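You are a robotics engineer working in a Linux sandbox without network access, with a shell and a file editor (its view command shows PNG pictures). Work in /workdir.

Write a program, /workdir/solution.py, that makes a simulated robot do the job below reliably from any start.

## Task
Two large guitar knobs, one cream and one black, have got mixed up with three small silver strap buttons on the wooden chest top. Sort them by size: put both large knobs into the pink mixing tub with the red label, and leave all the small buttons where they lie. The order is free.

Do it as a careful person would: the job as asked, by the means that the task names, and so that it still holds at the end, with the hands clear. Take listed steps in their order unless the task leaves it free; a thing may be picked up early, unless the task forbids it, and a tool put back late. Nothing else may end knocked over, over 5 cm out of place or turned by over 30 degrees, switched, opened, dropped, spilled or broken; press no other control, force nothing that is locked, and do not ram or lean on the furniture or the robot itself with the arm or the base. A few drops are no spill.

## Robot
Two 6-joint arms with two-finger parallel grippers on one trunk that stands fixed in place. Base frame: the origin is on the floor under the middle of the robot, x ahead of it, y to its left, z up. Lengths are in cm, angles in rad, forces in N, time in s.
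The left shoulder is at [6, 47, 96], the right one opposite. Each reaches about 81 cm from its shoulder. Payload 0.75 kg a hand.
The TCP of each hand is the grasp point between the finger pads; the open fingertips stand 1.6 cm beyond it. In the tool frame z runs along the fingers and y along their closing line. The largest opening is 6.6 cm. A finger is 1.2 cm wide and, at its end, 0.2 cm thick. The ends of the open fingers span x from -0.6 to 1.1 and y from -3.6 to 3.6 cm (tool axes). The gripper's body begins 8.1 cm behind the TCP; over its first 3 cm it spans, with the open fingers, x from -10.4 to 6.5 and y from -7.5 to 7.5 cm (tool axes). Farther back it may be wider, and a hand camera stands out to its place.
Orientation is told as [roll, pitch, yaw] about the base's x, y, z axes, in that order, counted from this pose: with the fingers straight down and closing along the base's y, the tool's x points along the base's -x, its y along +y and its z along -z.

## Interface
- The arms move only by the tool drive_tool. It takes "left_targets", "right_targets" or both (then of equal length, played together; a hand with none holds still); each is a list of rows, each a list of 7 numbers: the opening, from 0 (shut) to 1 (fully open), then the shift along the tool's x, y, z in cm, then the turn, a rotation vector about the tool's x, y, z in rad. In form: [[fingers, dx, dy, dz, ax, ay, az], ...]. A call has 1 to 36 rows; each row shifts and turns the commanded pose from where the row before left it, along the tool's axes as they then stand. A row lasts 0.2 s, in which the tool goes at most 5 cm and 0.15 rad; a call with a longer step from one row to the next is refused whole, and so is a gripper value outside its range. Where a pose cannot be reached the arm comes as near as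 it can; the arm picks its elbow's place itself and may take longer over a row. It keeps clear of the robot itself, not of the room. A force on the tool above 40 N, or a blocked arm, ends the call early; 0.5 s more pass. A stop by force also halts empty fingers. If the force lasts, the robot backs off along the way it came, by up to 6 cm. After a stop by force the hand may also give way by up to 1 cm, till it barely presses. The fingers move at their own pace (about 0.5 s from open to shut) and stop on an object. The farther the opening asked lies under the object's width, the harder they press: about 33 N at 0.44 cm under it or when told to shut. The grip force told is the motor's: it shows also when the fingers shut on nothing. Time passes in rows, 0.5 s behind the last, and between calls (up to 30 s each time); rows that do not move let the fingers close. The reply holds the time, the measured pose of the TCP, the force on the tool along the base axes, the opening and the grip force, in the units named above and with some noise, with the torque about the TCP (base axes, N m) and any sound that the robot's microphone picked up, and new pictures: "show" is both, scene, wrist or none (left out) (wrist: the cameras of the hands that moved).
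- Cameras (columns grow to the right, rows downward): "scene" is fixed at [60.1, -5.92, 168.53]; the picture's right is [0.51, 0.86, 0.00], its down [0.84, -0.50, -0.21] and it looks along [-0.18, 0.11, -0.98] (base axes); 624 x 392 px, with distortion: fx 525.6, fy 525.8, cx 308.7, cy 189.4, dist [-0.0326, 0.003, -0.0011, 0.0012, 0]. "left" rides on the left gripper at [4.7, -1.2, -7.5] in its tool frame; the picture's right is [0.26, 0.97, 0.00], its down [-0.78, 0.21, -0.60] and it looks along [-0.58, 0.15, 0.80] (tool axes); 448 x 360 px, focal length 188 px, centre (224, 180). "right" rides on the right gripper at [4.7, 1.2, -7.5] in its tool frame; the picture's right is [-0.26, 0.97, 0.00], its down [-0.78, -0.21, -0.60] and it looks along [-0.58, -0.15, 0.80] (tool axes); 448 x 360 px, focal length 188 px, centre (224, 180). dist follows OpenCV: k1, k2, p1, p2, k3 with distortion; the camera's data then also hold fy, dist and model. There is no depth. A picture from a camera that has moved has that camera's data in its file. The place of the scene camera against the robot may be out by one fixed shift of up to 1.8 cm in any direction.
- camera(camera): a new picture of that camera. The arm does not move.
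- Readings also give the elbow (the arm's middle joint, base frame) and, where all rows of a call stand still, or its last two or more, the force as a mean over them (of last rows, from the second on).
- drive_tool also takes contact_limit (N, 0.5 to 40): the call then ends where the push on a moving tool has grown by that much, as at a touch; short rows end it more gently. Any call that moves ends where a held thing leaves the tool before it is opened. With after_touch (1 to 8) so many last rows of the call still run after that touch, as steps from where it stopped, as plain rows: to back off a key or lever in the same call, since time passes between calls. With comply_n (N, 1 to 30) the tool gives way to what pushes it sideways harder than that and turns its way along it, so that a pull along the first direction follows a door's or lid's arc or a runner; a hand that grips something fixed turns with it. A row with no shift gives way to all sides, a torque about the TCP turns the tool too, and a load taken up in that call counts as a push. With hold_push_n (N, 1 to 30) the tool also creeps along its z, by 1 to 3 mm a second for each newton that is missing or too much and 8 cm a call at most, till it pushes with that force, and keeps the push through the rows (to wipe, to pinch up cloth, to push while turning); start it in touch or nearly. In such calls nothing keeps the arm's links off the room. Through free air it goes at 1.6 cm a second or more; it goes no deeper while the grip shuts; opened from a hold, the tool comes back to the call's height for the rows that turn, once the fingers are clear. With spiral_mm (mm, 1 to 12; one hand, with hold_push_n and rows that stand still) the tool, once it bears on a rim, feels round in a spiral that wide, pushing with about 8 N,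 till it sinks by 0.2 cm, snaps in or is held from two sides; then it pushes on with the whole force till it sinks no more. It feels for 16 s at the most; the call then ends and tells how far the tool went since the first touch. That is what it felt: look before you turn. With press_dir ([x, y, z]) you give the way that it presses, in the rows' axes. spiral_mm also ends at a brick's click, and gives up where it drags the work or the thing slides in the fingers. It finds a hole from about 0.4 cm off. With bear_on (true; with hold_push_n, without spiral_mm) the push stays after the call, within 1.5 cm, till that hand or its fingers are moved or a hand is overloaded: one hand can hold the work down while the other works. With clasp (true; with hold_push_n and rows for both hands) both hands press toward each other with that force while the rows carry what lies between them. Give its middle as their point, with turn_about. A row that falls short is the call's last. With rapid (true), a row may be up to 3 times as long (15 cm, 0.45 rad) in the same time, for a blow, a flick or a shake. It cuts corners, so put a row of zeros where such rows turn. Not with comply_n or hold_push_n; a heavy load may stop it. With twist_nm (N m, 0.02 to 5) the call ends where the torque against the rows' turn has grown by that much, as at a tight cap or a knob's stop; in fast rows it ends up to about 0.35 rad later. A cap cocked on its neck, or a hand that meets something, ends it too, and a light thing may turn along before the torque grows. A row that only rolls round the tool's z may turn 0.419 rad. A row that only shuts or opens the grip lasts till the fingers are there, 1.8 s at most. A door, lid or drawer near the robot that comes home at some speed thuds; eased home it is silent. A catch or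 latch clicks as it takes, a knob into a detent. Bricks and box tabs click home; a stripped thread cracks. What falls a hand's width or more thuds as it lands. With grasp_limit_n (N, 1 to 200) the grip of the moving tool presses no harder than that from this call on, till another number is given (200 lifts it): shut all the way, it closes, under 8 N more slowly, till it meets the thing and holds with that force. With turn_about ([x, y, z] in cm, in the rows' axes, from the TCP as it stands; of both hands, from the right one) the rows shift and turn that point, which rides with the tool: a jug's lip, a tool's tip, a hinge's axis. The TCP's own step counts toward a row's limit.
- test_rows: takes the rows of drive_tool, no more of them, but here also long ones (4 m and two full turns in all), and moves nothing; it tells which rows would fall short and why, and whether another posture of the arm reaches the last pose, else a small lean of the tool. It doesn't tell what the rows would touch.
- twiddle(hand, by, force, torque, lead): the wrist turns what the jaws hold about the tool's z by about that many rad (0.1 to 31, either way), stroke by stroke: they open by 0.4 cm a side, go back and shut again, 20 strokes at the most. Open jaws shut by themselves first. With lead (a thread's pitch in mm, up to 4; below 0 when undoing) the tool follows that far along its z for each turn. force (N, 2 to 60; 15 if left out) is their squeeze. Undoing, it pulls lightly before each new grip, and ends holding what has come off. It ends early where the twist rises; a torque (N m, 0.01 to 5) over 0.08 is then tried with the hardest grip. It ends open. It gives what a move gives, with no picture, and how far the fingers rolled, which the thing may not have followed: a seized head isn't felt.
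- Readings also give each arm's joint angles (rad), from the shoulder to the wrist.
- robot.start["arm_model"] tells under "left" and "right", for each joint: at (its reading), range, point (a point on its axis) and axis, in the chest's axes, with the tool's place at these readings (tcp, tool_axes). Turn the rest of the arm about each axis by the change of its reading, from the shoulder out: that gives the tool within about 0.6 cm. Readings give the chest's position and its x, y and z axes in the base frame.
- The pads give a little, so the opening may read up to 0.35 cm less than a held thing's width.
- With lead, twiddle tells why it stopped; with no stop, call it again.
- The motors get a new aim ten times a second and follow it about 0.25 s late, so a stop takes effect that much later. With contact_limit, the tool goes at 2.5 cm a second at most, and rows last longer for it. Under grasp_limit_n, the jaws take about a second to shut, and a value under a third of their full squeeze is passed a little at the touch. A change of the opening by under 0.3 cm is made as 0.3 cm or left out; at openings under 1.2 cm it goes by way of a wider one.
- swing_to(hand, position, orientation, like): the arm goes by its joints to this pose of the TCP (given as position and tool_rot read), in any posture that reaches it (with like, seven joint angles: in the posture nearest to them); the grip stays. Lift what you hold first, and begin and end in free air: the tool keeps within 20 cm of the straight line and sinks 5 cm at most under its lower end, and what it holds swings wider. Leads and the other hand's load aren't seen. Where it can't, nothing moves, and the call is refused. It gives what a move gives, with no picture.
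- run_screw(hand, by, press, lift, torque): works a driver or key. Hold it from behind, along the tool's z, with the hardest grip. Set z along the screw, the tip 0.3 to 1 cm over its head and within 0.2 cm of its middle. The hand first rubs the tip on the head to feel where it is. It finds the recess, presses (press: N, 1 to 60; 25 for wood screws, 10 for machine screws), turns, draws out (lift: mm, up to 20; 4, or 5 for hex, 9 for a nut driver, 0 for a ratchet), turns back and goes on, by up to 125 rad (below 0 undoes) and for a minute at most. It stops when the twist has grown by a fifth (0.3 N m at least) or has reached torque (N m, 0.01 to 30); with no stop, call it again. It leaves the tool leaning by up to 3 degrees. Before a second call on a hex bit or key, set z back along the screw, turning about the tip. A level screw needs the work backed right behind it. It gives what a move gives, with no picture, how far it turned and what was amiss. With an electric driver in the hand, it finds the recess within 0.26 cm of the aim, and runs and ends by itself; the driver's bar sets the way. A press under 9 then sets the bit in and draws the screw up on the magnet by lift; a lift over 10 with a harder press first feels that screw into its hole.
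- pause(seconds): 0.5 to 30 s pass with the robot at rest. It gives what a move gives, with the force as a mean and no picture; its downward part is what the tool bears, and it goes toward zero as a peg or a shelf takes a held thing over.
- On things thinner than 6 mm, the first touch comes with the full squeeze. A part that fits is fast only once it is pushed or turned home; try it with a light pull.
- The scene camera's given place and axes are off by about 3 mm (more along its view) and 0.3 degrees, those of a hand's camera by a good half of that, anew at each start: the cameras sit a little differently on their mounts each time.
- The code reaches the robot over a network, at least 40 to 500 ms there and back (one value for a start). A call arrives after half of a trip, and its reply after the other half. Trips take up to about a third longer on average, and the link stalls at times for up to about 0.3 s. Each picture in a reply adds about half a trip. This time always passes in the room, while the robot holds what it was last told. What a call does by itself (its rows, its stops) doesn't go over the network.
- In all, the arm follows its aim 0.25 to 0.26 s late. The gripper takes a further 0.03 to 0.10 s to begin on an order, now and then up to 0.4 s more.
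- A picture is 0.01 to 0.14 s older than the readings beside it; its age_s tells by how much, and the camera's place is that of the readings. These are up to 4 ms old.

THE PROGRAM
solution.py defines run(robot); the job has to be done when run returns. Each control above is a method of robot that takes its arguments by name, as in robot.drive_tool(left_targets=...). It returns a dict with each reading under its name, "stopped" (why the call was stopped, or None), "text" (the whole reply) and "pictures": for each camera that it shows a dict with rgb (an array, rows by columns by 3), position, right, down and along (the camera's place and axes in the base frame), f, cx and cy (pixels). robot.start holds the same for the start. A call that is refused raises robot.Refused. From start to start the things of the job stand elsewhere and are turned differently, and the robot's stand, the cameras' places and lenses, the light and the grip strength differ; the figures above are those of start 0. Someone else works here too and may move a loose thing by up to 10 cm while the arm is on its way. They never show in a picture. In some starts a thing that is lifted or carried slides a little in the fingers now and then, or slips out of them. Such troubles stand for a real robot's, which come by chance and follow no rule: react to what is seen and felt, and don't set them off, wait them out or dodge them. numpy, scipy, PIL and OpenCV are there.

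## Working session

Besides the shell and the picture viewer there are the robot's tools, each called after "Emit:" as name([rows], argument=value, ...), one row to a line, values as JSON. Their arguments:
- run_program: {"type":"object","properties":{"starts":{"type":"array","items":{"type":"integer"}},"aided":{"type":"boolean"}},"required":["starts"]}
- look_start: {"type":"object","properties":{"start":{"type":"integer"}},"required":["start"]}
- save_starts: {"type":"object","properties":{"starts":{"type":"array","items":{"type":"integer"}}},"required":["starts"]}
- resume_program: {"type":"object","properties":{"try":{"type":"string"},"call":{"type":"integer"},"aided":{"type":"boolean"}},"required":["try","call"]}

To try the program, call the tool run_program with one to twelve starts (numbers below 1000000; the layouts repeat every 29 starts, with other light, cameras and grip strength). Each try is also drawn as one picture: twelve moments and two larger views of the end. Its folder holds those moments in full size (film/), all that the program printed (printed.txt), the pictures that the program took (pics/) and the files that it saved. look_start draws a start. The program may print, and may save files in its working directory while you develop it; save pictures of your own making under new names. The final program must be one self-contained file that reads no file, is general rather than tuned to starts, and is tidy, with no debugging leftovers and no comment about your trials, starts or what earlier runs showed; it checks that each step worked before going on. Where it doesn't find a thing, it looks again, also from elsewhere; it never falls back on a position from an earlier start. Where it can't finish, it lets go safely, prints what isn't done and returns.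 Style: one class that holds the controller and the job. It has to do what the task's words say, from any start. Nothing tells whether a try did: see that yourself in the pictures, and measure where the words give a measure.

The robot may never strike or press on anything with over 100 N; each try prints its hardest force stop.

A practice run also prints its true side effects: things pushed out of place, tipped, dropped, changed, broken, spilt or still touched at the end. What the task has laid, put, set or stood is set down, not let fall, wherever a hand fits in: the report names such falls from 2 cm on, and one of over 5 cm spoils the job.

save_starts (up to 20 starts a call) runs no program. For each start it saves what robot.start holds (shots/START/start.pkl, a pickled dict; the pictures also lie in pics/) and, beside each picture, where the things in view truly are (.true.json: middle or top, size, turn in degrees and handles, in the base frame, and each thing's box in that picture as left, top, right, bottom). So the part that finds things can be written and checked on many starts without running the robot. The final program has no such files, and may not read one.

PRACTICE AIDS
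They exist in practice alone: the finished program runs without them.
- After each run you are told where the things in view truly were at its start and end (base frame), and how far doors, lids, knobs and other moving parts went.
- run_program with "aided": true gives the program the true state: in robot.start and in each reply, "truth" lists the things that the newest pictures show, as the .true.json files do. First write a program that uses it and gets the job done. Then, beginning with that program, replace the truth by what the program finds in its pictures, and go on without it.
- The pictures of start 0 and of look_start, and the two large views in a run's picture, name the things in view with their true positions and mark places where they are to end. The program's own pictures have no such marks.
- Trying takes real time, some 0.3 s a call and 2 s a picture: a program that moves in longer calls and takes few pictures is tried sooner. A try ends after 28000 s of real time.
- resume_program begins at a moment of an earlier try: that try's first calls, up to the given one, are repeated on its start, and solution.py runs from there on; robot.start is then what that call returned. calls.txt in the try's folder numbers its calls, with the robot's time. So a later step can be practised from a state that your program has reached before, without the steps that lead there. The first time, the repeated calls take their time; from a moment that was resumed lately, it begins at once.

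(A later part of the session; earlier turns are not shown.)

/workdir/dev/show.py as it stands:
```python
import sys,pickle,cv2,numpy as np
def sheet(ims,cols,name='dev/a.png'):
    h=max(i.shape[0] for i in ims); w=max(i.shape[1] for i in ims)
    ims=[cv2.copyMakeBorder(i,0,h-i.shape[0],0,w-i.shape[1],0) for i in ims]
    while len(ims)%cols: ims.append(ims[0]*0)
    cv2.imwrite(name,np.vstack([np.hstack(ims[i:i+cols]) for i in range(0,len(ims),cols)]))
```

View /workdir/dev/a.png

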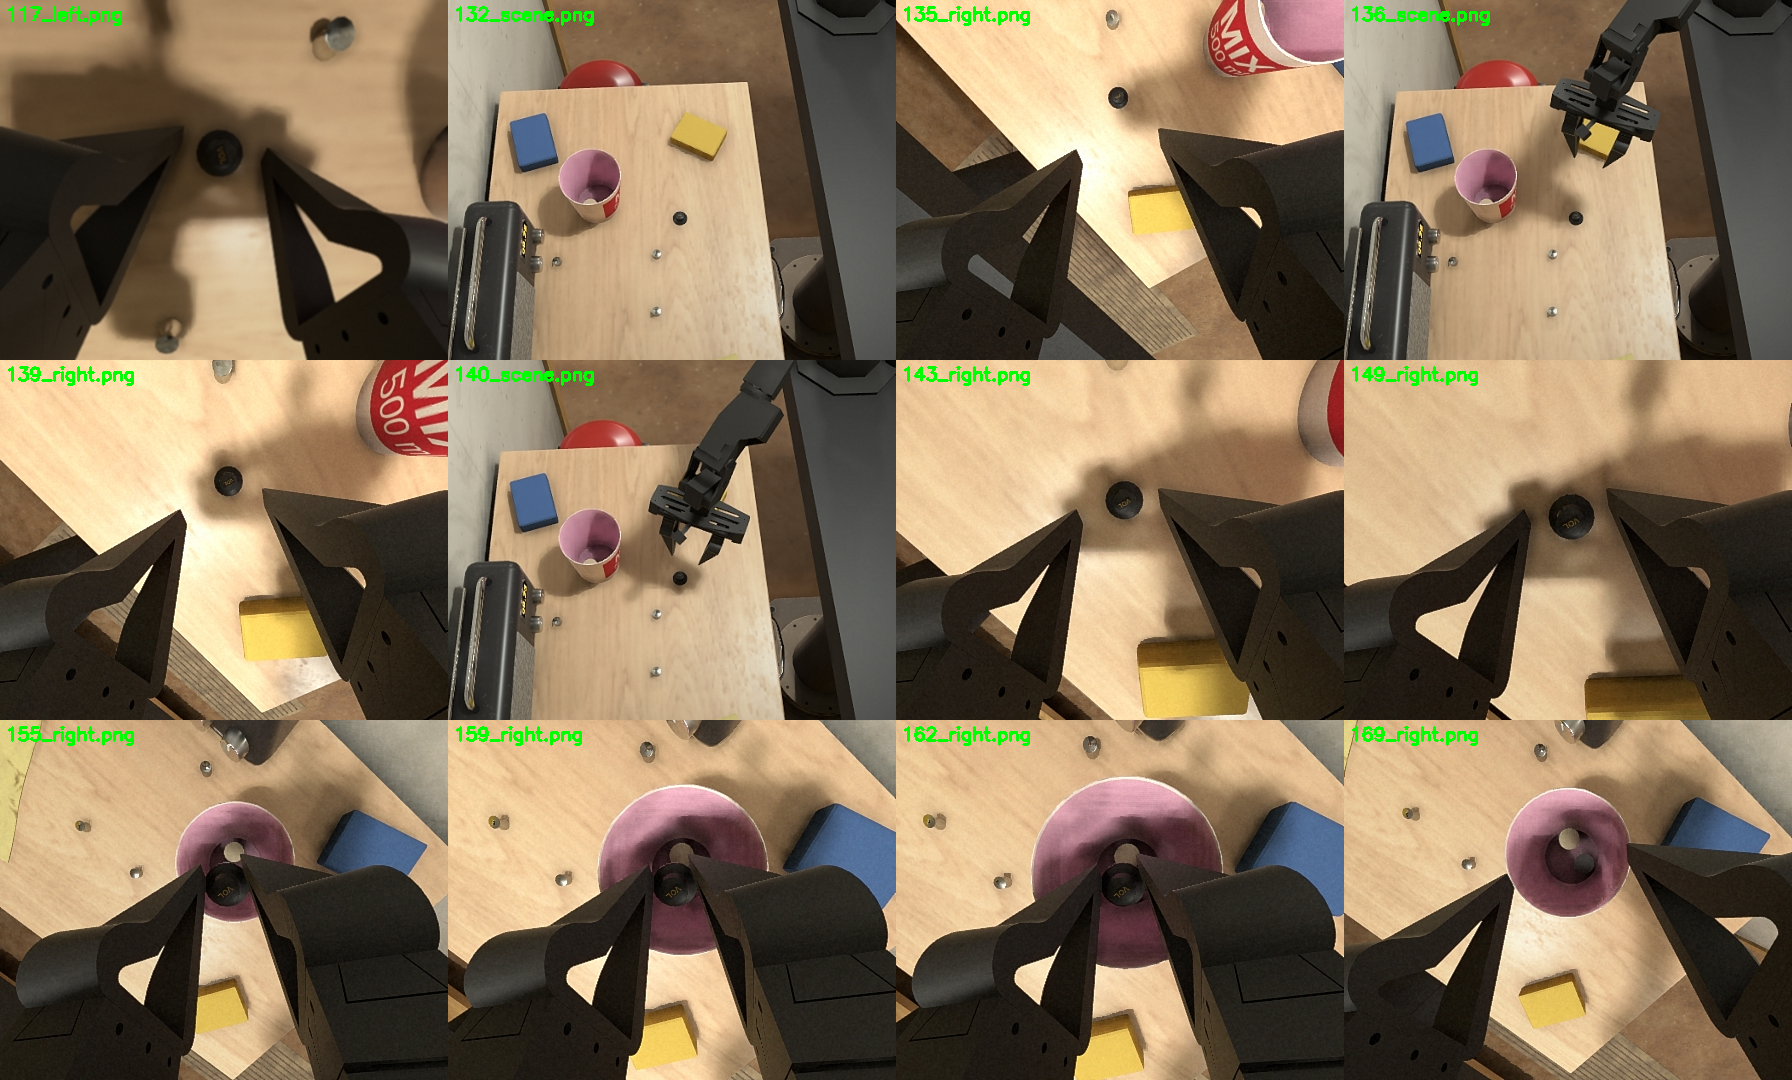

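Emit:
run_program(starts=[20417,31882,47105,58231,69954,123457,250003,377778,541209,802361])

```text
start 20417: the program ran to its end; ended at 152 s after 100 calls; force stops 0; side effects: none; picture: runs/023_start20417/film.png
truly, at the start (base frame, cm): cream volume knob middle [47.3, -9.2, 75.7], turned -131.0 degrees; stained mixing tub middle [53.8, -22.2, 80.8], turned -12.0 degrees; black volume knob middle [49.3, 5.3, 75.7], turned 73.0 degrees; chrome strap button middle [42.2, 5.0, 75.6], turned 36.0 degrees; chrome strap button middle [56.0, -13.6, 75.6], turned -113.0 degrees; chrome strap button middle [37.5, -9.1, 75.6], turned 148.0 degrees; tack cloth middle [42.0, 22.1, 75.2], its own corners [[29.5, 30.4, 75.1], [33.8, 9.2, 75.1], [54.7, 14.1, 75.3], [50.3, 34.6, 75.1]], 95% lying open; yellow sanding sponge middle [37.0, -30.0, 76.3]; top template chest drawer middle [44.4, -3.0, 64.7], slid to 0.0 (shut 0.0, open 39.3); shop radio volume knob middle [65.1, -5.2, 80.6], turned to 0.0 degrees (shut 0.0, open 270.0)
truly, at the end (base frame, cm): cream volume knob middle [51.8, -21.9, 76.1], turned -159.0 degrees; stained mixing tub middle [54.0, -22.2, 80.8], turned -12.0 degrees; black volume knob middle [54.5, -22.9, 76.1], turned 109.0 degrees; chrome strap button middle [42.2, 5.0, 75.6], turned 36.0 degrees; chrome strap button middle [56.0, -13.6, 75.6], turned -113.0 degrees; chrome strap button middle [37.5, -9.1, 75.6], turned 148.0 degrees; yellow sanding sponge middle [37.0, -30.0, 76.3]; tack cloth middle [42.0, 22.1, 75.2], its own corners [[29.5, 30.4, 75.1], [33.8, 9.2, 75.1], [54.7, 14.1, 75.3], [50.3, 34.6, 75.1]], 95% lying open; blue foam pad middle [68.0, -30.0, 76.5]
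truly, parts that move: top template chest drawer slides from 0 (shut) to 393 (open) mm: 0 at the start, 0 to 0 on the way, 0 at the end; shop radio volume knob turns from 0 (shut) to 270 (open) degrees: 0 at the start, 0 to 0 on the way, 0 at the end; shop radio tuning knob turns from 0 (shut) to 270 (open) degrees: 0 at the start, 0 to 0 on the way, 0 at the end; second template chest drawer slides from 0 (shut) to 393 (open) mm: 0 at the start, 0 to 0 on the way, 0 at the end; third template chest drawer slides from 0 (shut) to 393 (open) mm: 0 at the start, 0 to 0 on the way, 0 at the end
Setback: stopped in row 5 (right hand): the held thing left the tool; the commanded pose is now the measured one
The cream knob is in the tub.
The black knob is in the tub.

start 31882: the program ran to its end; ended at 189 s after 119 calls; force stops 0; side effects: none; picture: runs/023_start31882/film.png
truly, at the start (base frame, cm): cream volume knob middle [52.3, -1.1, 75.7], turned -162.0 degrees; stained mixing tub middle [54.1, -14.6, 80.8], turned 25.0 degrees; black volume knob middle [55.8, 10.9, 75.7], turned -71.0 degrees; chrome strap button middle [44.7, 10.9, 75.6], turned -12.0 degrees; chrome strap button middle [60.0, 5.4, 75.6], turned -113.0 degrees; chrome strap button middle [34.5, 1.2, 75.6], turned -118.0 degrees; tack cloth middle [42.0, 32.1, 75.2], its own corners [[29.5, 40.4, 75.1], [33.8, 19.2, 75.1], [54.7, 24.1, 75.3], [50.3, 44.6, 75.1]], 95% lying open; yellow sanding sponge middle [37.0, -20.0, 76.3]; red wiping rag middle [70.0, 23.5, 116.3], its own corners [[68.6, 33.5, 106.4], [69.0, 14.3, 106.6], [70.9, 14.4, 106.8], [70.5, 33.2, 107.1]], 8% lying open; shop radio volume knob middle [65.1, 4.8, 80.6], turned to 0.0 degrees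 (shut 0.0, open 270.0); shop radio tuning knob middle [65.1, 0.1, 80.6], turned to 0.0 degrees (shut 0.0, open 270.0); top template chest drawer middle [44.4, 7.0, 64.7], slid to 0.0 (shut 0.0, open 39.3); shop radio middle [70.2, 10.0, 84.6], turned -90.0 degrees
truly, at the end (base frame, cm): cream volume knob middle [55.8, -15.4, 76.1], turned 155.0 degrees; stained mixing tub middle [54.2, -14.6, 80.8], turned 25.0 degrees; black volume knob middle [53.2, -13.6, 76.1], turned -108.0 degrees; chrome strap button middle [44.7, 10.9, 75.6], turned -12.0 degrees; chrome strap button middle [60.0, 5.4, 75.6], turned -113.0 degrees; chrome strap button middle [34.5, 1.2, 75.6], turned -118.0 degrees; tack cloth middle [42.0, 32.1, 75.2], its own corners [[29.5, 40.4, 75.1], [33.8, 19.2, 75.1], [54.7, 24.1, 75.3], [50.3, 44.6, 75.1]], 95% lying open; yellow sanding sponge middle [37.0, -20.0, 76.3]; red wiping rag middle [70.0, 23.5, 116.3], its own corners [[68.6, 33.5, 106.4], [69.0, 14.3, 106.6], [70.9, 14.4, 106.8], [70.5, 33.2, 107.1]], 8% lying open
truly, parts that move: shop radio volume knob turns from 0 (shut) to 270 (open) degrees: 0 at the start, 0 to 0 on the way, 0 at the end; shop radio tuning knob turns from 0 (shut) to 270 (open) degrees: 0 at the start, 0 to 0 on the way, 0 at the end; top template chest drawer slides from 0 (shut) to 393 (open) mm: 0 at the start, 0 to 0 on the way, 0 at the end; second template chest drawer slides from 0 (shut) to 393 (open) mm: 0 at the start, 0 to 0 on the way, 0 at the end; third template chest drawer slides from 0 (shut) to 393 (open) mm: 0 at the start, 0 to 0 on the way, 0 at the end
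The cream knob is in the tub.
The black knob is in the tub.

start 47105: the program ran to its end; ended at 160 s after 120 calls; force stops 0; side effects: none; picture: runs/023_start47105/film.png
truly, at the start (base frame, cm): cream volume knob middle [46.1, -0.3, 75.7], turned -2.0 degrees; stained mixing tub middle [51.0, -10.4, 80.8], turned -146.0 degrees; black volume knob middle [48.6, 17.0, 75.7], turned 2.0 degrees; chrome strap button middle [34.0, 12.8, 75.6], turned -144.0 degrees; chrome strap button middle [53.3, 3.6, 75.6], turned 63.0 degrees; chrome strap button middle [29.8, -1.4, 75.6], turned -9.0 degrees; yellow sanding sponge middle [37.0, -20.0, 76.3]; shop radio tuning knob middle [65.1, 0.1, 80.6], turned to 0.0 degrees (shut 0.0, open 270.0); tack cloth middle [42.0, 32.1, 75.2], its own corners [[29.5, 40.4, 75.1], [33.8, 19.2, 75.1], [54.7, 24.1, 75.3], [50.3, 44.6, 75.1]], 95% lying open; shop radio volume knob middle [65.1, 4.8, 80.6], turned to 0.0 degrees (shut 0.0, open 270.0)
truly, at the end (base frame, cm): cream volume knob middle [53.0, -10.0, 76.1], turned -178.0 degrees; stained mixing tub middle [50.9, -10.4, 80.8], turned -146.0 degrees; black volume knob middle [48.7, -11.0, 76.8], turned -7.0 degrees; chrome strap button middle [34.0, 12.8, 75.6], turned -144.0 degrees; chrome strap button middle [53.3, 3.6, 75.6], turned 63.0 degrees; chrome strap button middle [29.8, -1.4, 75.6], turned -9.0 degrees; tack cloth middle [42.0, 32.1, 75.2], its own corners [[29.5, 40.4, 75.1], [33.8, 19.2, 75.1], [54.7, 24.1, 75.3], [50.3, 44.6, 75.1]], 95% lying open; yellow sanding sponge middle [37.0, -20.0, 76.3]
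truly, parts that move: shop radio tuning knob turns from 0 (shut) to 270 (open) degrees: 0 at the start, 0 to 0 on the way, 0 at the end; shop radio volume knob turns from 0 (shut) to 270 (open) degrees: 0 at the start, 0 to 0 on the way, 0 at the end; top template chest drawer slides from 0 (shut) to 393 (open) mm: 0 at the start, 0 to 0 on the way, 0 at the end; second template chest drawer slides from 0 (shut) to 393 (open) mm: 0 at the start, 0 to 0 on the way, 0 at the end; third template chest drawer slides from 0 (shut) to 393 (open) mm: 0 at the start, 0 to 0 on the way, 0 at the end
The cream knob is in the tub.
The black knob is in the tub.

start 58231: the program ran to its end; ended at 225 s after 166 calls; force stops 0; side effects: none; picture: runs/023_start58231/film.png
truly, at the start (base frame, cm): cream volume knob middle [48.4, 4.9, 75.7], turned 66.0 degrees; stained mixing tub middle [52.0, -7.0, 80.8], turned -152.0 degrees; black volume knob middle [52.4, 10.9, 75.7], turned -30.0 degrees; chrome strap button middle [44.5, 14.6, 75.6], turned -119.0 degrees; chrome strap button middle [62.9, 3.6, 75.6], turned 92.0 degrees; chrome strap button middle [35.7, 1.6, 75.6], turned -40.0 degrees; yellow sanding sponge middle [37.0, -20.0, 76.3]; tack cloth middle [42.0, 32.1, 75.2], its own corners [[29.5, 40.4, 75.1], [33.8, 19.2, 75.1], [54.7, 24.1, 75.3], [50.3, 44.6, 75.1]], 95% lying open; shop radio tuning knob middle [65.1, 0.1, 80.6], turned to 0.0 degrees (shut 0.0, open 270.0); top template chest drawer middle [44.4, 7.0, 64.7], slid to 0.0 (shut 0.0, open 39.3); shop radio volume knob middle [65.1, 4.8, 80.6], turned to 0.0 degrees (shut 0.0, open 270.0)
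truly, at the end (base frame, cm): cream volume knob middle [50.8, -6.9, 76.1], turned 61.0 degrees; stained mixing tub middle [52.1, -7.1, 80.8], turned -153.0 degrees; black volume knob middle [52.0, -8.4, 76.4], turned 126.0 degrees; chrome strap button middle [44.5, 14.6, 75.6], turned -119.0 degrees; chrome strap button middle [62.9, 3.6, 75.6], turned 92.0 degrees; chrome strap button middle [35.7, 1.6, 75.6], turned -40.0 degrees; tack cloth middle [42.0, 32.1, 75.2], its own corners [[29.5, 40.4, 75.1], [33.8, 19.2, 75.1], [54.7, 24.1, 75.3], [50.3, 44.6, 75.1]], 95% lying open; yellow sanding sponge middle [37.0, -20.0, 76.3]
truly, parts that move: shop radio tuning knob turns from 0 (shut) to 270 (open) degrees: 0 at the start, 0 to 0 on the way, 0 at the end; top template chest drawer slides from 0 (shut) to 393 (open) mm: 0 at the start, 0 to 0 on the way, 0 at the end; shop radio volume knob turns from 0 (shut) to 270 (open) degrees: 0 at the start, 0 to 0 on the way, 0 at the end; second template chest drawer slides from 0 (shut) to 393 (open) mm: 0 at the start, 0 to 0 on the way, 0 at the end
Setback: the left hand doesn't see the black knob
The cream knob is in the tub.
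The black knob is in the tub.

start 69954: the program ran to its end; ended at 166 s after 102 calls; force stops 0; side effects: none; picture: runs/023_start69954/film.png
truly, at the start (base frame, cm): cream volume knob middle [51.4, 0.5, 75.7], turned 60.0 degrees; stained mixing tub middle [56.2, -16.9, 80.8], turned -101.0 degrees; black volume knob middle [54.9, 7.2, 75.7], turned -171.0 degrees; chrome strap button middle [43.0, 6.2, 75.6], turned -152.0 degrees; chrome strap button middle [59.2, -5.2, 75.6], turned 40.0 degrees; chrome strap button middle [43.5, -8.4, 75.6], turned 41.0 degrees; yellow sanding sponge middle [37.0, -25.0, 76.3]; tack cloth middle [42.0, 27.1, 75.2], its own corners [[29.5, 35.4, 75.1], [33.8, 14.2, 75.1], [54.7, 19.1, 75.3], [50.3, 39.6, 75.1]], 95% lying open; shop radio tuning knob middle [65.1, -4.9, 80.6], turned to 0.0 degrees (shut 0.0, open 270.0); shop radio volume knob middle [65.1, -0.2, 80.6], turned to 0.0 degrees (shut 0.0, open 270.0); red wiping rag middle [70.0, 18.5, 116.3], its own corners [[68.6, 28.5, 106.4], [69.0, 9.3, 106.6], [70.9, 9.4, 106.8], [70.5, 28.2, 107.1]], 8% lying open
truly, at the end (base frame, cm): cream volume knob middle [57.7, -15.5, 76.3], turned -122.0 degrees; stained mixing tub middle [56.2, -16.9, 80.8], turned -101.0 degrees; black volume knob middle [56.1, -17.2, 76.1], turned 170.0 degrees; chrome strap button middle [43.0, 6.2, 75.6], turned -152.0 degrees; chrome strap button middle [59.2, -5.2, 75.6], turned 40.0 degrees; chrome strap button middle [43.5, -8.4, 75.6], turned 41.0 degrees; yellow sanding sponge middle [37.0, -25.0, 76.3]; tack cloth middle [42.0, 27.1, 75.2], its own corners [[29.5, 35.4, 75.1], [33.8, 14.2, 75.1], [54.7, 19.1, 75.3], [50.3, 39.6, 75.1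]], 95% lying open; blue wiping rag middle [70.0, 42.7, 116.3], its own corners [[69.5, 52.7, 106.2], [68.6, 33.7, 107.2], [70.8, 33.6, 106.5], [71.4, 52.8, 107.3]], 8% lying open; red wiping rag middle [70.0, 18.5, 116.3], its own corners [[68.6, 28.5, 106.4], [69.0, 9.3, 106.6], [70.9, 9.4, 106.8], [70.5, 28.2, 107.1]], 8% lying open
truly, parts that move: shop radio tuning knob turns from 0 (shut) to 270 (open) degrees: 0 at the start, 0 to 0 on the way, 0 at the end; shop radio volume knob turns from 0 (shut) to 270 (open) degrees: 0 at the start, 0 to 0 on the way, 0 at the end; top template chest drawer slides from 0 (shut) to 393 (open) mm: 0 at the start, 0 to 0 on the way, 0 at the end; second template chest drawer slides from 0 (shut) to 393 (open) mm: 0 at the start, 0 to 0 on the way, 0 at the end; third template chest drawer slides from 0 (shut) to 393 (open) mm: 0 at the start, 0 to 0 on the way, 0 at the end
The cream knob is in the tub.
The black knob is in the tub.

start 123457: the program ran to its end; ended at 322 s after 228 calls; force stops 0; side effects: none; picture: runs/023_start123457/film.png
truly, at the start (base frame, cm): cream volume knob middle [54.2, 2.7, 75.7], turned 38.0 degrees; stained mixing tub middle [58.9, -14.2, 80.8], turned 27.0 degrees; black volume knob middle [51.2, 13.1, 75.7], turned 137.0 degrees; chrome strap button middle [46.9, 6.6, 75.6], turned 111.0 degrees; chrome strap button middle [66.6, 2.4, 75.6], turned -6.0 degrees; chrome strap button middle [40.9, -2.5, 75.6], turned -123.0 degrees; yellow sanding sponge middle [42.0, -20.0, 76.3]; tack cloth middle [47.0, 32.1, 75.2], its own corners [[34.5, 40.4, 75.1], [38.8, 19.2, 75.1], [59.7, 24.1, 75.3], [55.3, 44.6, 75.1]], 95% lying open
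truly, at the end (base frame, cm): cream volume knob middle [55.2, -4.9, 76.1], turned 15.0 degrees; stained mixing tub middle [57.4, -4.5, 80.8], turned 26.0 degrees; black volume knob middle [57.3, -5.0, 76.1], turned 73.0 degrees; chrome strap button middle [46.9, 6.6, 75.6], turned 111.0 degrees; chrome strap button middle [66.6, 2.4, 75.6], turned -6.0 degrees; chrome strap button middle [40.9, -2.5, 75.6], turned -123.0 degrees; tack cloth middle [47.0, 32.1, 75.2], its own corners [[34.5, 40.4, 75.1], [38.8, 19.2, 75.1], [59.7, 24.1, 75.3], [55.3, 44.6, 75.1]], 95% lying open; yellow sanding sponge middle [42.0, -20.0, 76.3]
truly, parts that move: shop radio tuning knob turns from 0 (shut) to 270 (open) degrees: 0 at the start, 0 to 0 on the way, 0 at the end; shop radio volume knob turns from 0 (shut) to 270 (open) degrees: 0 at the start, 0 to 0 on the way, 0 at the end; top template chest drawer slides from 0 (shut) to 393 (open) mm: 0 at the start, 0 to 0 on the way, 0 at the end; second template chest drawer slides from 0 (shut) to 393 (open) mm: 0 at the start, 0 to 0 on the way, 0 at the end
Setback: the tub isn't where it was
Setback: stopped in row 7 (left hand): the held thing left the tool; the commanded pose is now the measured one
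Setback: stopped in row 3 (right hand): the held thing left the tool; the commanded pose is now the measured one
The cream knob is in the tub.
The black knob is in the tub.

start 250003: the program ran to its end; ended at 182 s after 119 calls; force stops 0; side effects: none; picture: runs/023_start250003/film.png
truly, at the start (base frame, cm): cream volume knob middle [49.3, 0.0, 75.7], turned 143.0 degrees; stained mixing tub middle [51.6, -14.2, 80.8], turned 142.0 degrees; black volume knob middle [50.0, 10.6, 75.7], turned -87.0 degrees; chrome strap button middle [45.8, 12.3, 75.6], turned -128.0 degrees; chrome strap button middle [58.5, 0.9, 75.6], turned -64.0 degrees; chrome strap button middle [31.9, 2.7, 75.6], turned -33.0 degrees; yellow sanding sponge middle [37.0, -20.0, 76.3]; tack cloth middle [42.0, 32.1, 75.2], its own corners [[29.5, 40.4, 75.1], [33.8, 19.2, 75.1], [54.7, 24.1, 75.3], [50.3, 44.6, 75.1]], 95% lying open; shop radio tuning knob middle [65.1, 0.1, 80.6], turned to 0.0 degrees (shut 0.0, open 270.0); top template chest drawer middle [44.4, 7.0, 64.7], slid to 0.0 (shut 0.0, open 39.3); shop radio volume knob middle [65.1, 4.8, 80.6], turned to 0.0 degrees (shut 0.0, open 270.0)
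truly, at the end (base frame, cm): cream volume knob middle [53.9, -14.5, 76.1], turned 44.0 degrees; stained mixing tub middle [51.6, -14.2, 80.8], turned 142.0 degrees; black volume knob middle [50.7, -16.6, 76.3], turned 34.0 degrees; chrome strap button middle [45.8, 12.3, 75.6], turned -128.0 degrees; chrome strap button middle [58.5, 0.9, 75.6], turned -64.0 degrees; chrome strap button middle [31.9, 2.7, 75.6], turned -33.0 degrees; tack cloth middle [42.0, 32.1, 75.2], its own corners [[29.5, 40.4, 75.1], [33.8, 19.2, 75.1], [54.7, 24.1, 75.3], [50.3, 44.6, 75.1]], 95% lying open; yellow sanding sponge middle [37.0, -20.0, 76.3]; red wiping rag middle [70.0, 23.5, 116.3], its own corners [[68.6, 33.5, 106.4], [69.0, 14.3, 106.6], [70.9, 14.4, 106.8], [70.5, 33.2, 107.1]], 8% lying open
truly, parts that move: shop radio tuning knob turns from 0 (shut) to 270 (open) degrees: 0 at the start, 0 to 0 on the way, 0 at the end; top template chest drawer slides from 0 (shut) to 393 (open) mm: 0 at the start, 0 to 0 on the way, 0 at the end; shop radio volume knob turns from 0 (shut) to 270 (open) degrees: 0 at the start, 0 to 0 on the way, 0 at the end; second template chest drawer slides from 0 (shut) to 393 (open) mm: 0 at the start, 0 to 0 on the way, 0 at the end; third template chest drawer slides from 0 (shut) to 393 (open) mm: 0 at the start, 0 to 0 on the way, 0 at the end
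The cream knob is in the tub.
The black knob is in the tub.

start 377778: the program ran to its end; ended at 169 s after 120 calls; force stops 0; side effects: none; picture: runs/023_start377778/film.png
truly, at the start (base frame, cm): cream volume knob middle [48.8, 8.0, 75.7], turned 64.0 degrees; stained mixing tub middle [52.0, -5.0, 80.8], turned 89.0 degrees; black volume knob middle [45.6, 14.5, 75.7], turned 103.0 degrees; chrome strap button middle [36.7, 22.8, 75.6], turned -134.0 degrees; chrome strap button middle [56.3, 12.9, 75.6], turned 138.0 degrees; chrome strap button middle [42.4, 4.0, 75.6], turned -44.0 degrees; yellow sanding sponge middle [37.0, -15.0, 76.3]; tack cloth middle [42.0, 37.1, 75.2], its own corners [[29.5, 45.4, 75.1], [33.8, 24.2, 75.1], [54.7, 29.1, 75.3], [50.3, 49.6, 75.1]], 95% lying open; red wiping rag middle [70.0, 28.5, 116.3], its own corners [[68.7, 38.5, 106.4], [69.0, 19.3, 106.6], [70.9, 19.4, 106.8], [70.5, 38.1, 107.1]], 8% lying open; shop radio volume knob middle [65.1, 9.8, 80.6], turned to 0.0 degrees (shut 0.0, open 270.0)
truly, at the end (base frame, cm): cream volume knob middle [53.0, -6.4, 76.1], turned 106.0 degrees; stained mixing tub middle [52.0, -5.0, 80.8], turned 89.0 degrees; black volume knob middle [49.8, -3.7, 76.4], turned 66.0 degrees; chrome strap button middle [36.7, 22.8, 75.6], turned -134.0 degrees; chrome strap button middle [56.3, 12.9, 75.6], turned 138.0 degrees; chrome strap button middle [42.4, 4.0, 75.6], turned -44.0 degrees; tack cloth middle [42.0, 37.1, 75.2], its own corners [[29.5, 45.4, 75.1], [33.8, 24.2, 75.1], [54.7, 29.1, 75.3], [50.3, 49.6, 75.1]], 95% lying open; yellow sanding sponge middle [37.0, -15.0, 76.3]
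truly, parts that move: shop radio volume knob turns from 0 (shut) to 270 (open) degrees: 0 at the start, 0 to 0 on the way, 0 at the end; shop radio tuning knob turns from 0 (shut) to 270 (open) degrees: 0 at the start, 0 to 0 on the way, 0 at the end; top template chest drawer slides from 0 (shut) to 393 (open) mm: 0 at the start, 0 to 0 on the way, 0 at the end; second template chest drawer slides from 0 (shut) to 393 (open) mm: 0 at the start, 0 to 0 on the way, 0 at the end; third template chest drawer slides from 0 (shut) to 393 (open) mm: 0 at the start, 0 to 0 on the way, 0 at the end
Setback: stopped in row 1 (left hand): the held thing left the tool; the commanded pose is now the measured one
The cream knob is in the tub.
The black knob is in the tub.

start 541209: the program ran to its end; ended at 182 s after 122 calls; force stops 0; side effects: none; picture: runs/023_start541209/film.png
truly, at the start (base frame, cm): cream volume knob middle [52.3, -1.1, 75.7], turned -162.0 degrees; stained mixing tub middle [54.1, -14.6, 80.8], turned 25.0 degrees; black volume knob middle [55.8, 10.9, 75.7], turned -71.0 degrees; chrome strap button middle [44.7, 10.9, 75.6], turned -12.0 degrees; chrome strap button middle [60.0, 5.4, 75.6], turned -113.0 degrees; chrome strap button middle [34.5, 1.2, 75.6], turned -118.0 degrees; yellow sanding sponge middle [37.0, -20.0, 76.3]; tack cloth middle [42.0, 32.1, 75.2], its own corners [[29.5, 40.4, 75.1], [33.8, 19.2, 75.1], [54.7, 24.1, 75.3], [50.3, 44.6, 75.1]], 95% lying open; red wiping rag middle [70.0, 23.5, 116.3], its own corners [[68.7, 33.5, 106.4], [69.0, 14.3, 106.6], [70.9, 14.4, 106.8], [70.5, 33.1, 107.1]], 8% lying open; shop radio volume knob middle [65.1, 4.8, 80.6], turned to 0.0 degrees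 (shut 0.0, open 270.0); shop radio tuning knob middle [65.1, 0.1, 80.6], turned to 0.0 degrees (shut 0.0, open 270.0); top template chest drawer middle [44.4, 7.0, 64.7], slid to 0.0 (shut 0.0, open 39.3); shop radio middle [70.2, 10.0, 84.6], turned -90.0 degrees
truly, at the end (base frame, cm): cream volume knob middle [53.0, -14.6, 76.1], turned 179.0 degrees; stained mixing tub middle [54.1, -14.8, 80.8], turned 24.0 degrees; black volume knob middle [55.2, -16.8, 76.4], turned 157.0 degrees; chrome strap button middle [44.7, 10.9, 75.6], turned -12.0 degrees; chrome strap button middle [60.0, 5.4, 75.6], turned -113.0 degrees; chrome strap button middle [34.5, 1.2, 75.6], turned -118.0 degrees; tack cloth middle [42.0, 32.1, 75.2], its own corners [[29.5, 40.4, 75.1], [33.8, 19.2, 75.1], [54.7, 24.1, 75.3], [50.3, 44.6, 75.1]], 95% lying open; yellow sanding sponge middle [37.0, -20.0, 76.3]; red wiping rag middle [70.0, 23.5, 116.3], its own corners [[68.7, 33.5, 106.4], [69.0, 14.3, 106.6], [70.9, 14.4, 106.8], [70.5, 33.1, 107.1]], 8% lying open
truly, parts that move: shop radio volume knob turns from 0 (shut) to 270 (open) degrees: 0 at the start, 0 to 0 on the way, 0 at the end; shop radio tuning knob turns from 0 (shut) to 270 (open) degrees: 0 at the start, 0 to 0 on the way, 0 at the end; top template chest drawer slides from 0 (shut) to 393 (open) mm: 0 at the start, 0 to 0 on the way, 0 at the end; second template chest drawer slides from 0 (shut) to 393 (open) mm: 0 at the start, 0 to 0 on the way, 0 at the end; third template chest drawer slides from 0 (shut) to 393 (open) mm: 0 at the start, 0 to 0 on the way, 0 at the end
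The cream knob is in the tub.
The black knob is in the tub.

start 802361: the program ran to its end; ended at 193 s after 134 calls; force stops 0; side effects: none; picture: runs/023_start802361/film.png
truly, at the start (base frame, cm): cream volume knob middle [49.2, 7.1, 75.7], turned -7.0 degrees; stained mixing tub middle [59.3, -2.5, 80.8], turned 12.0 degrees; black volume knob middle [62.8, 18.3, 75.7], turned 118.0 degrees; chrome strap button middle [47.2, 14.0, 75.6], turned -154.0 degrees; chrome strap button middle [67.8, 1.5, 75.6], turned 158.0 degrees; chrome strap button middle [46.7, 0.6, 75.6], turned -3.0 degrees; yellow sanding sponge middle [42.0, -15.0, 76.3]; tack cloth middle [47.0, 37.1, 75.2], its own corners [[34.5, 45.4, 75.1], [38.8, 24.2, 75.1], [59.7, 29.1, 75.3], [55.3, 49.6, 75.1]], 95% lying open; red wiping rag middle [75.0, 28.5, 116.3], its own corners [[73.7, 38.5, 106.4], [74.0, 19.3, 106.6], [75.9, 19.4, 106.8], [75.5, 38.1, 107.1]], 8% lying open; shop radio volume knob middle [70.1, 9.8, 80.6], turned to 0.0 degrees (shut 0.0, open 270.0); top template chest drawer middle [49.4, 12.0, 64.7], slid to 0.0 (shut 0.0, open 39.3); shop radio tuning knob middle [70.1, 5.1, 80.6], turned to 0.0 degrees (shut 0.0, open 270.0)
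truly, at the end (base frame, cm): cream volume knob middle [59.5, -3.1, 76.1], turned -24.0 degrees; stained mixing tub middle [59.3, -2.4, 80.8], turned 12.0 degrees; black volume knob middle [61.0, -0.9, 76.4], turned -149.0 degrees; chrome strap button middle [47.2, 14.0, 75.6], turned -154.0 degrees; chrome strap button middle [67.8, 1.5, 75.6], turned 158.0 degrees; chrome strap button middle [46.7, 0.6, 75.6], turned -3.0 degrees; tack cloth middle [47.0, 37.1, 75.2], its own corners [[34.5, 45.4, 75.1], [38.8, 24.2, 75.1], [59.7, 29.1, 75.3], [55.3, 49.6, 75.1]], 95% lying open; yellow sanding sponge middle [42.0, -15.0, 76.3]; red wiping rag middle [75.0, 28.5, 116.3], its own corners [[73.7, 38.5, 106.4], [74.0, 19.3, 106.6], [75.9, 19.4, 106.8], [75.5, 38.1, 107.1]], 8% lying open
truly, parts that move: shop radio volume knob turns from 0 (shut) to 270 (open) degrees: 0 at the start, 0 to 0 on the way, 0 at the end; top template chest drawer slides from 0 (shut) to 393 (open) mm: 0 at the start, 0 to 0 on the way, 0 at the end; shop radio tuning knob turns from 0 (shut) to 270 (open) degrees: 0 at the start, 0 to 0 on the way, 0 at the end; second template chest drawer slides from 0 (shut) to 393 (open) mm: 0 at the start, 0 to 0 on the way, 0 at the end; third template chest drawer slides from 0 (shut) to 393 (open) mm: 0 at the start, 0 to 0 on the way, 0 at the end
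The cream knob is in the tub.
The black knob is in the tub.
```

```bash
cd /workdir; cmp solution.py runs/023_start123457/solution.py && cmp solution.py runs/022_start136/solution.py && echo same; grep -c "left the tool" runs/02[23]_*/printed.txt | grep -v ":0"; python3 - <<'E'
import sys,glob,cv2;sys.path.insert(0,'dev')
from show import sheet
fs=sorted(glob.glob('runs/023_start123457/pics/*scene.png')); ims=[]
for f in fs[:7]+fs[-1:]:
    im=cv2.resize(cv2.imread(f),None,fx=.6,fy=.6,interpolation=cv2.INTER_AREA); cv2.putText(im,f.split('/')[-1],(5,20),0,.6,(0,255,0),2); ims.append(im)
sheet(ims,4,'dev/a.png')
E
```

```text
same
runs/022_start136/printed.txt:1
runs/022_start142/printed.txt:1
runs/023_start123457/printed.txt:2
runs/023_start20417/printed.txt:1
runs/023_start377778/printed.txt:1
```

View /workdir/dev/a.png

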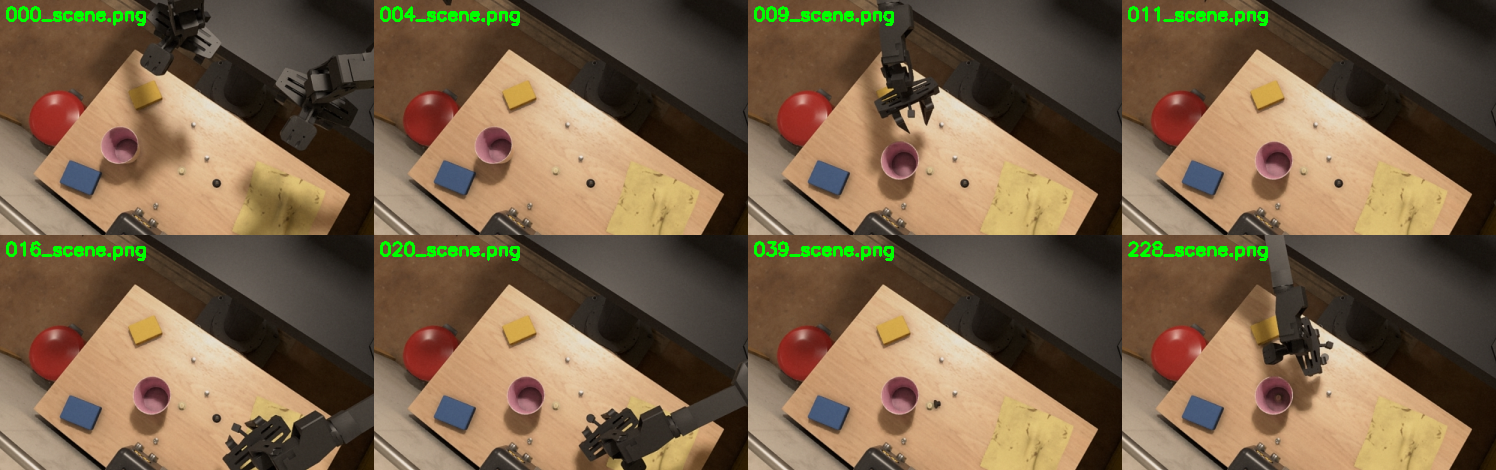

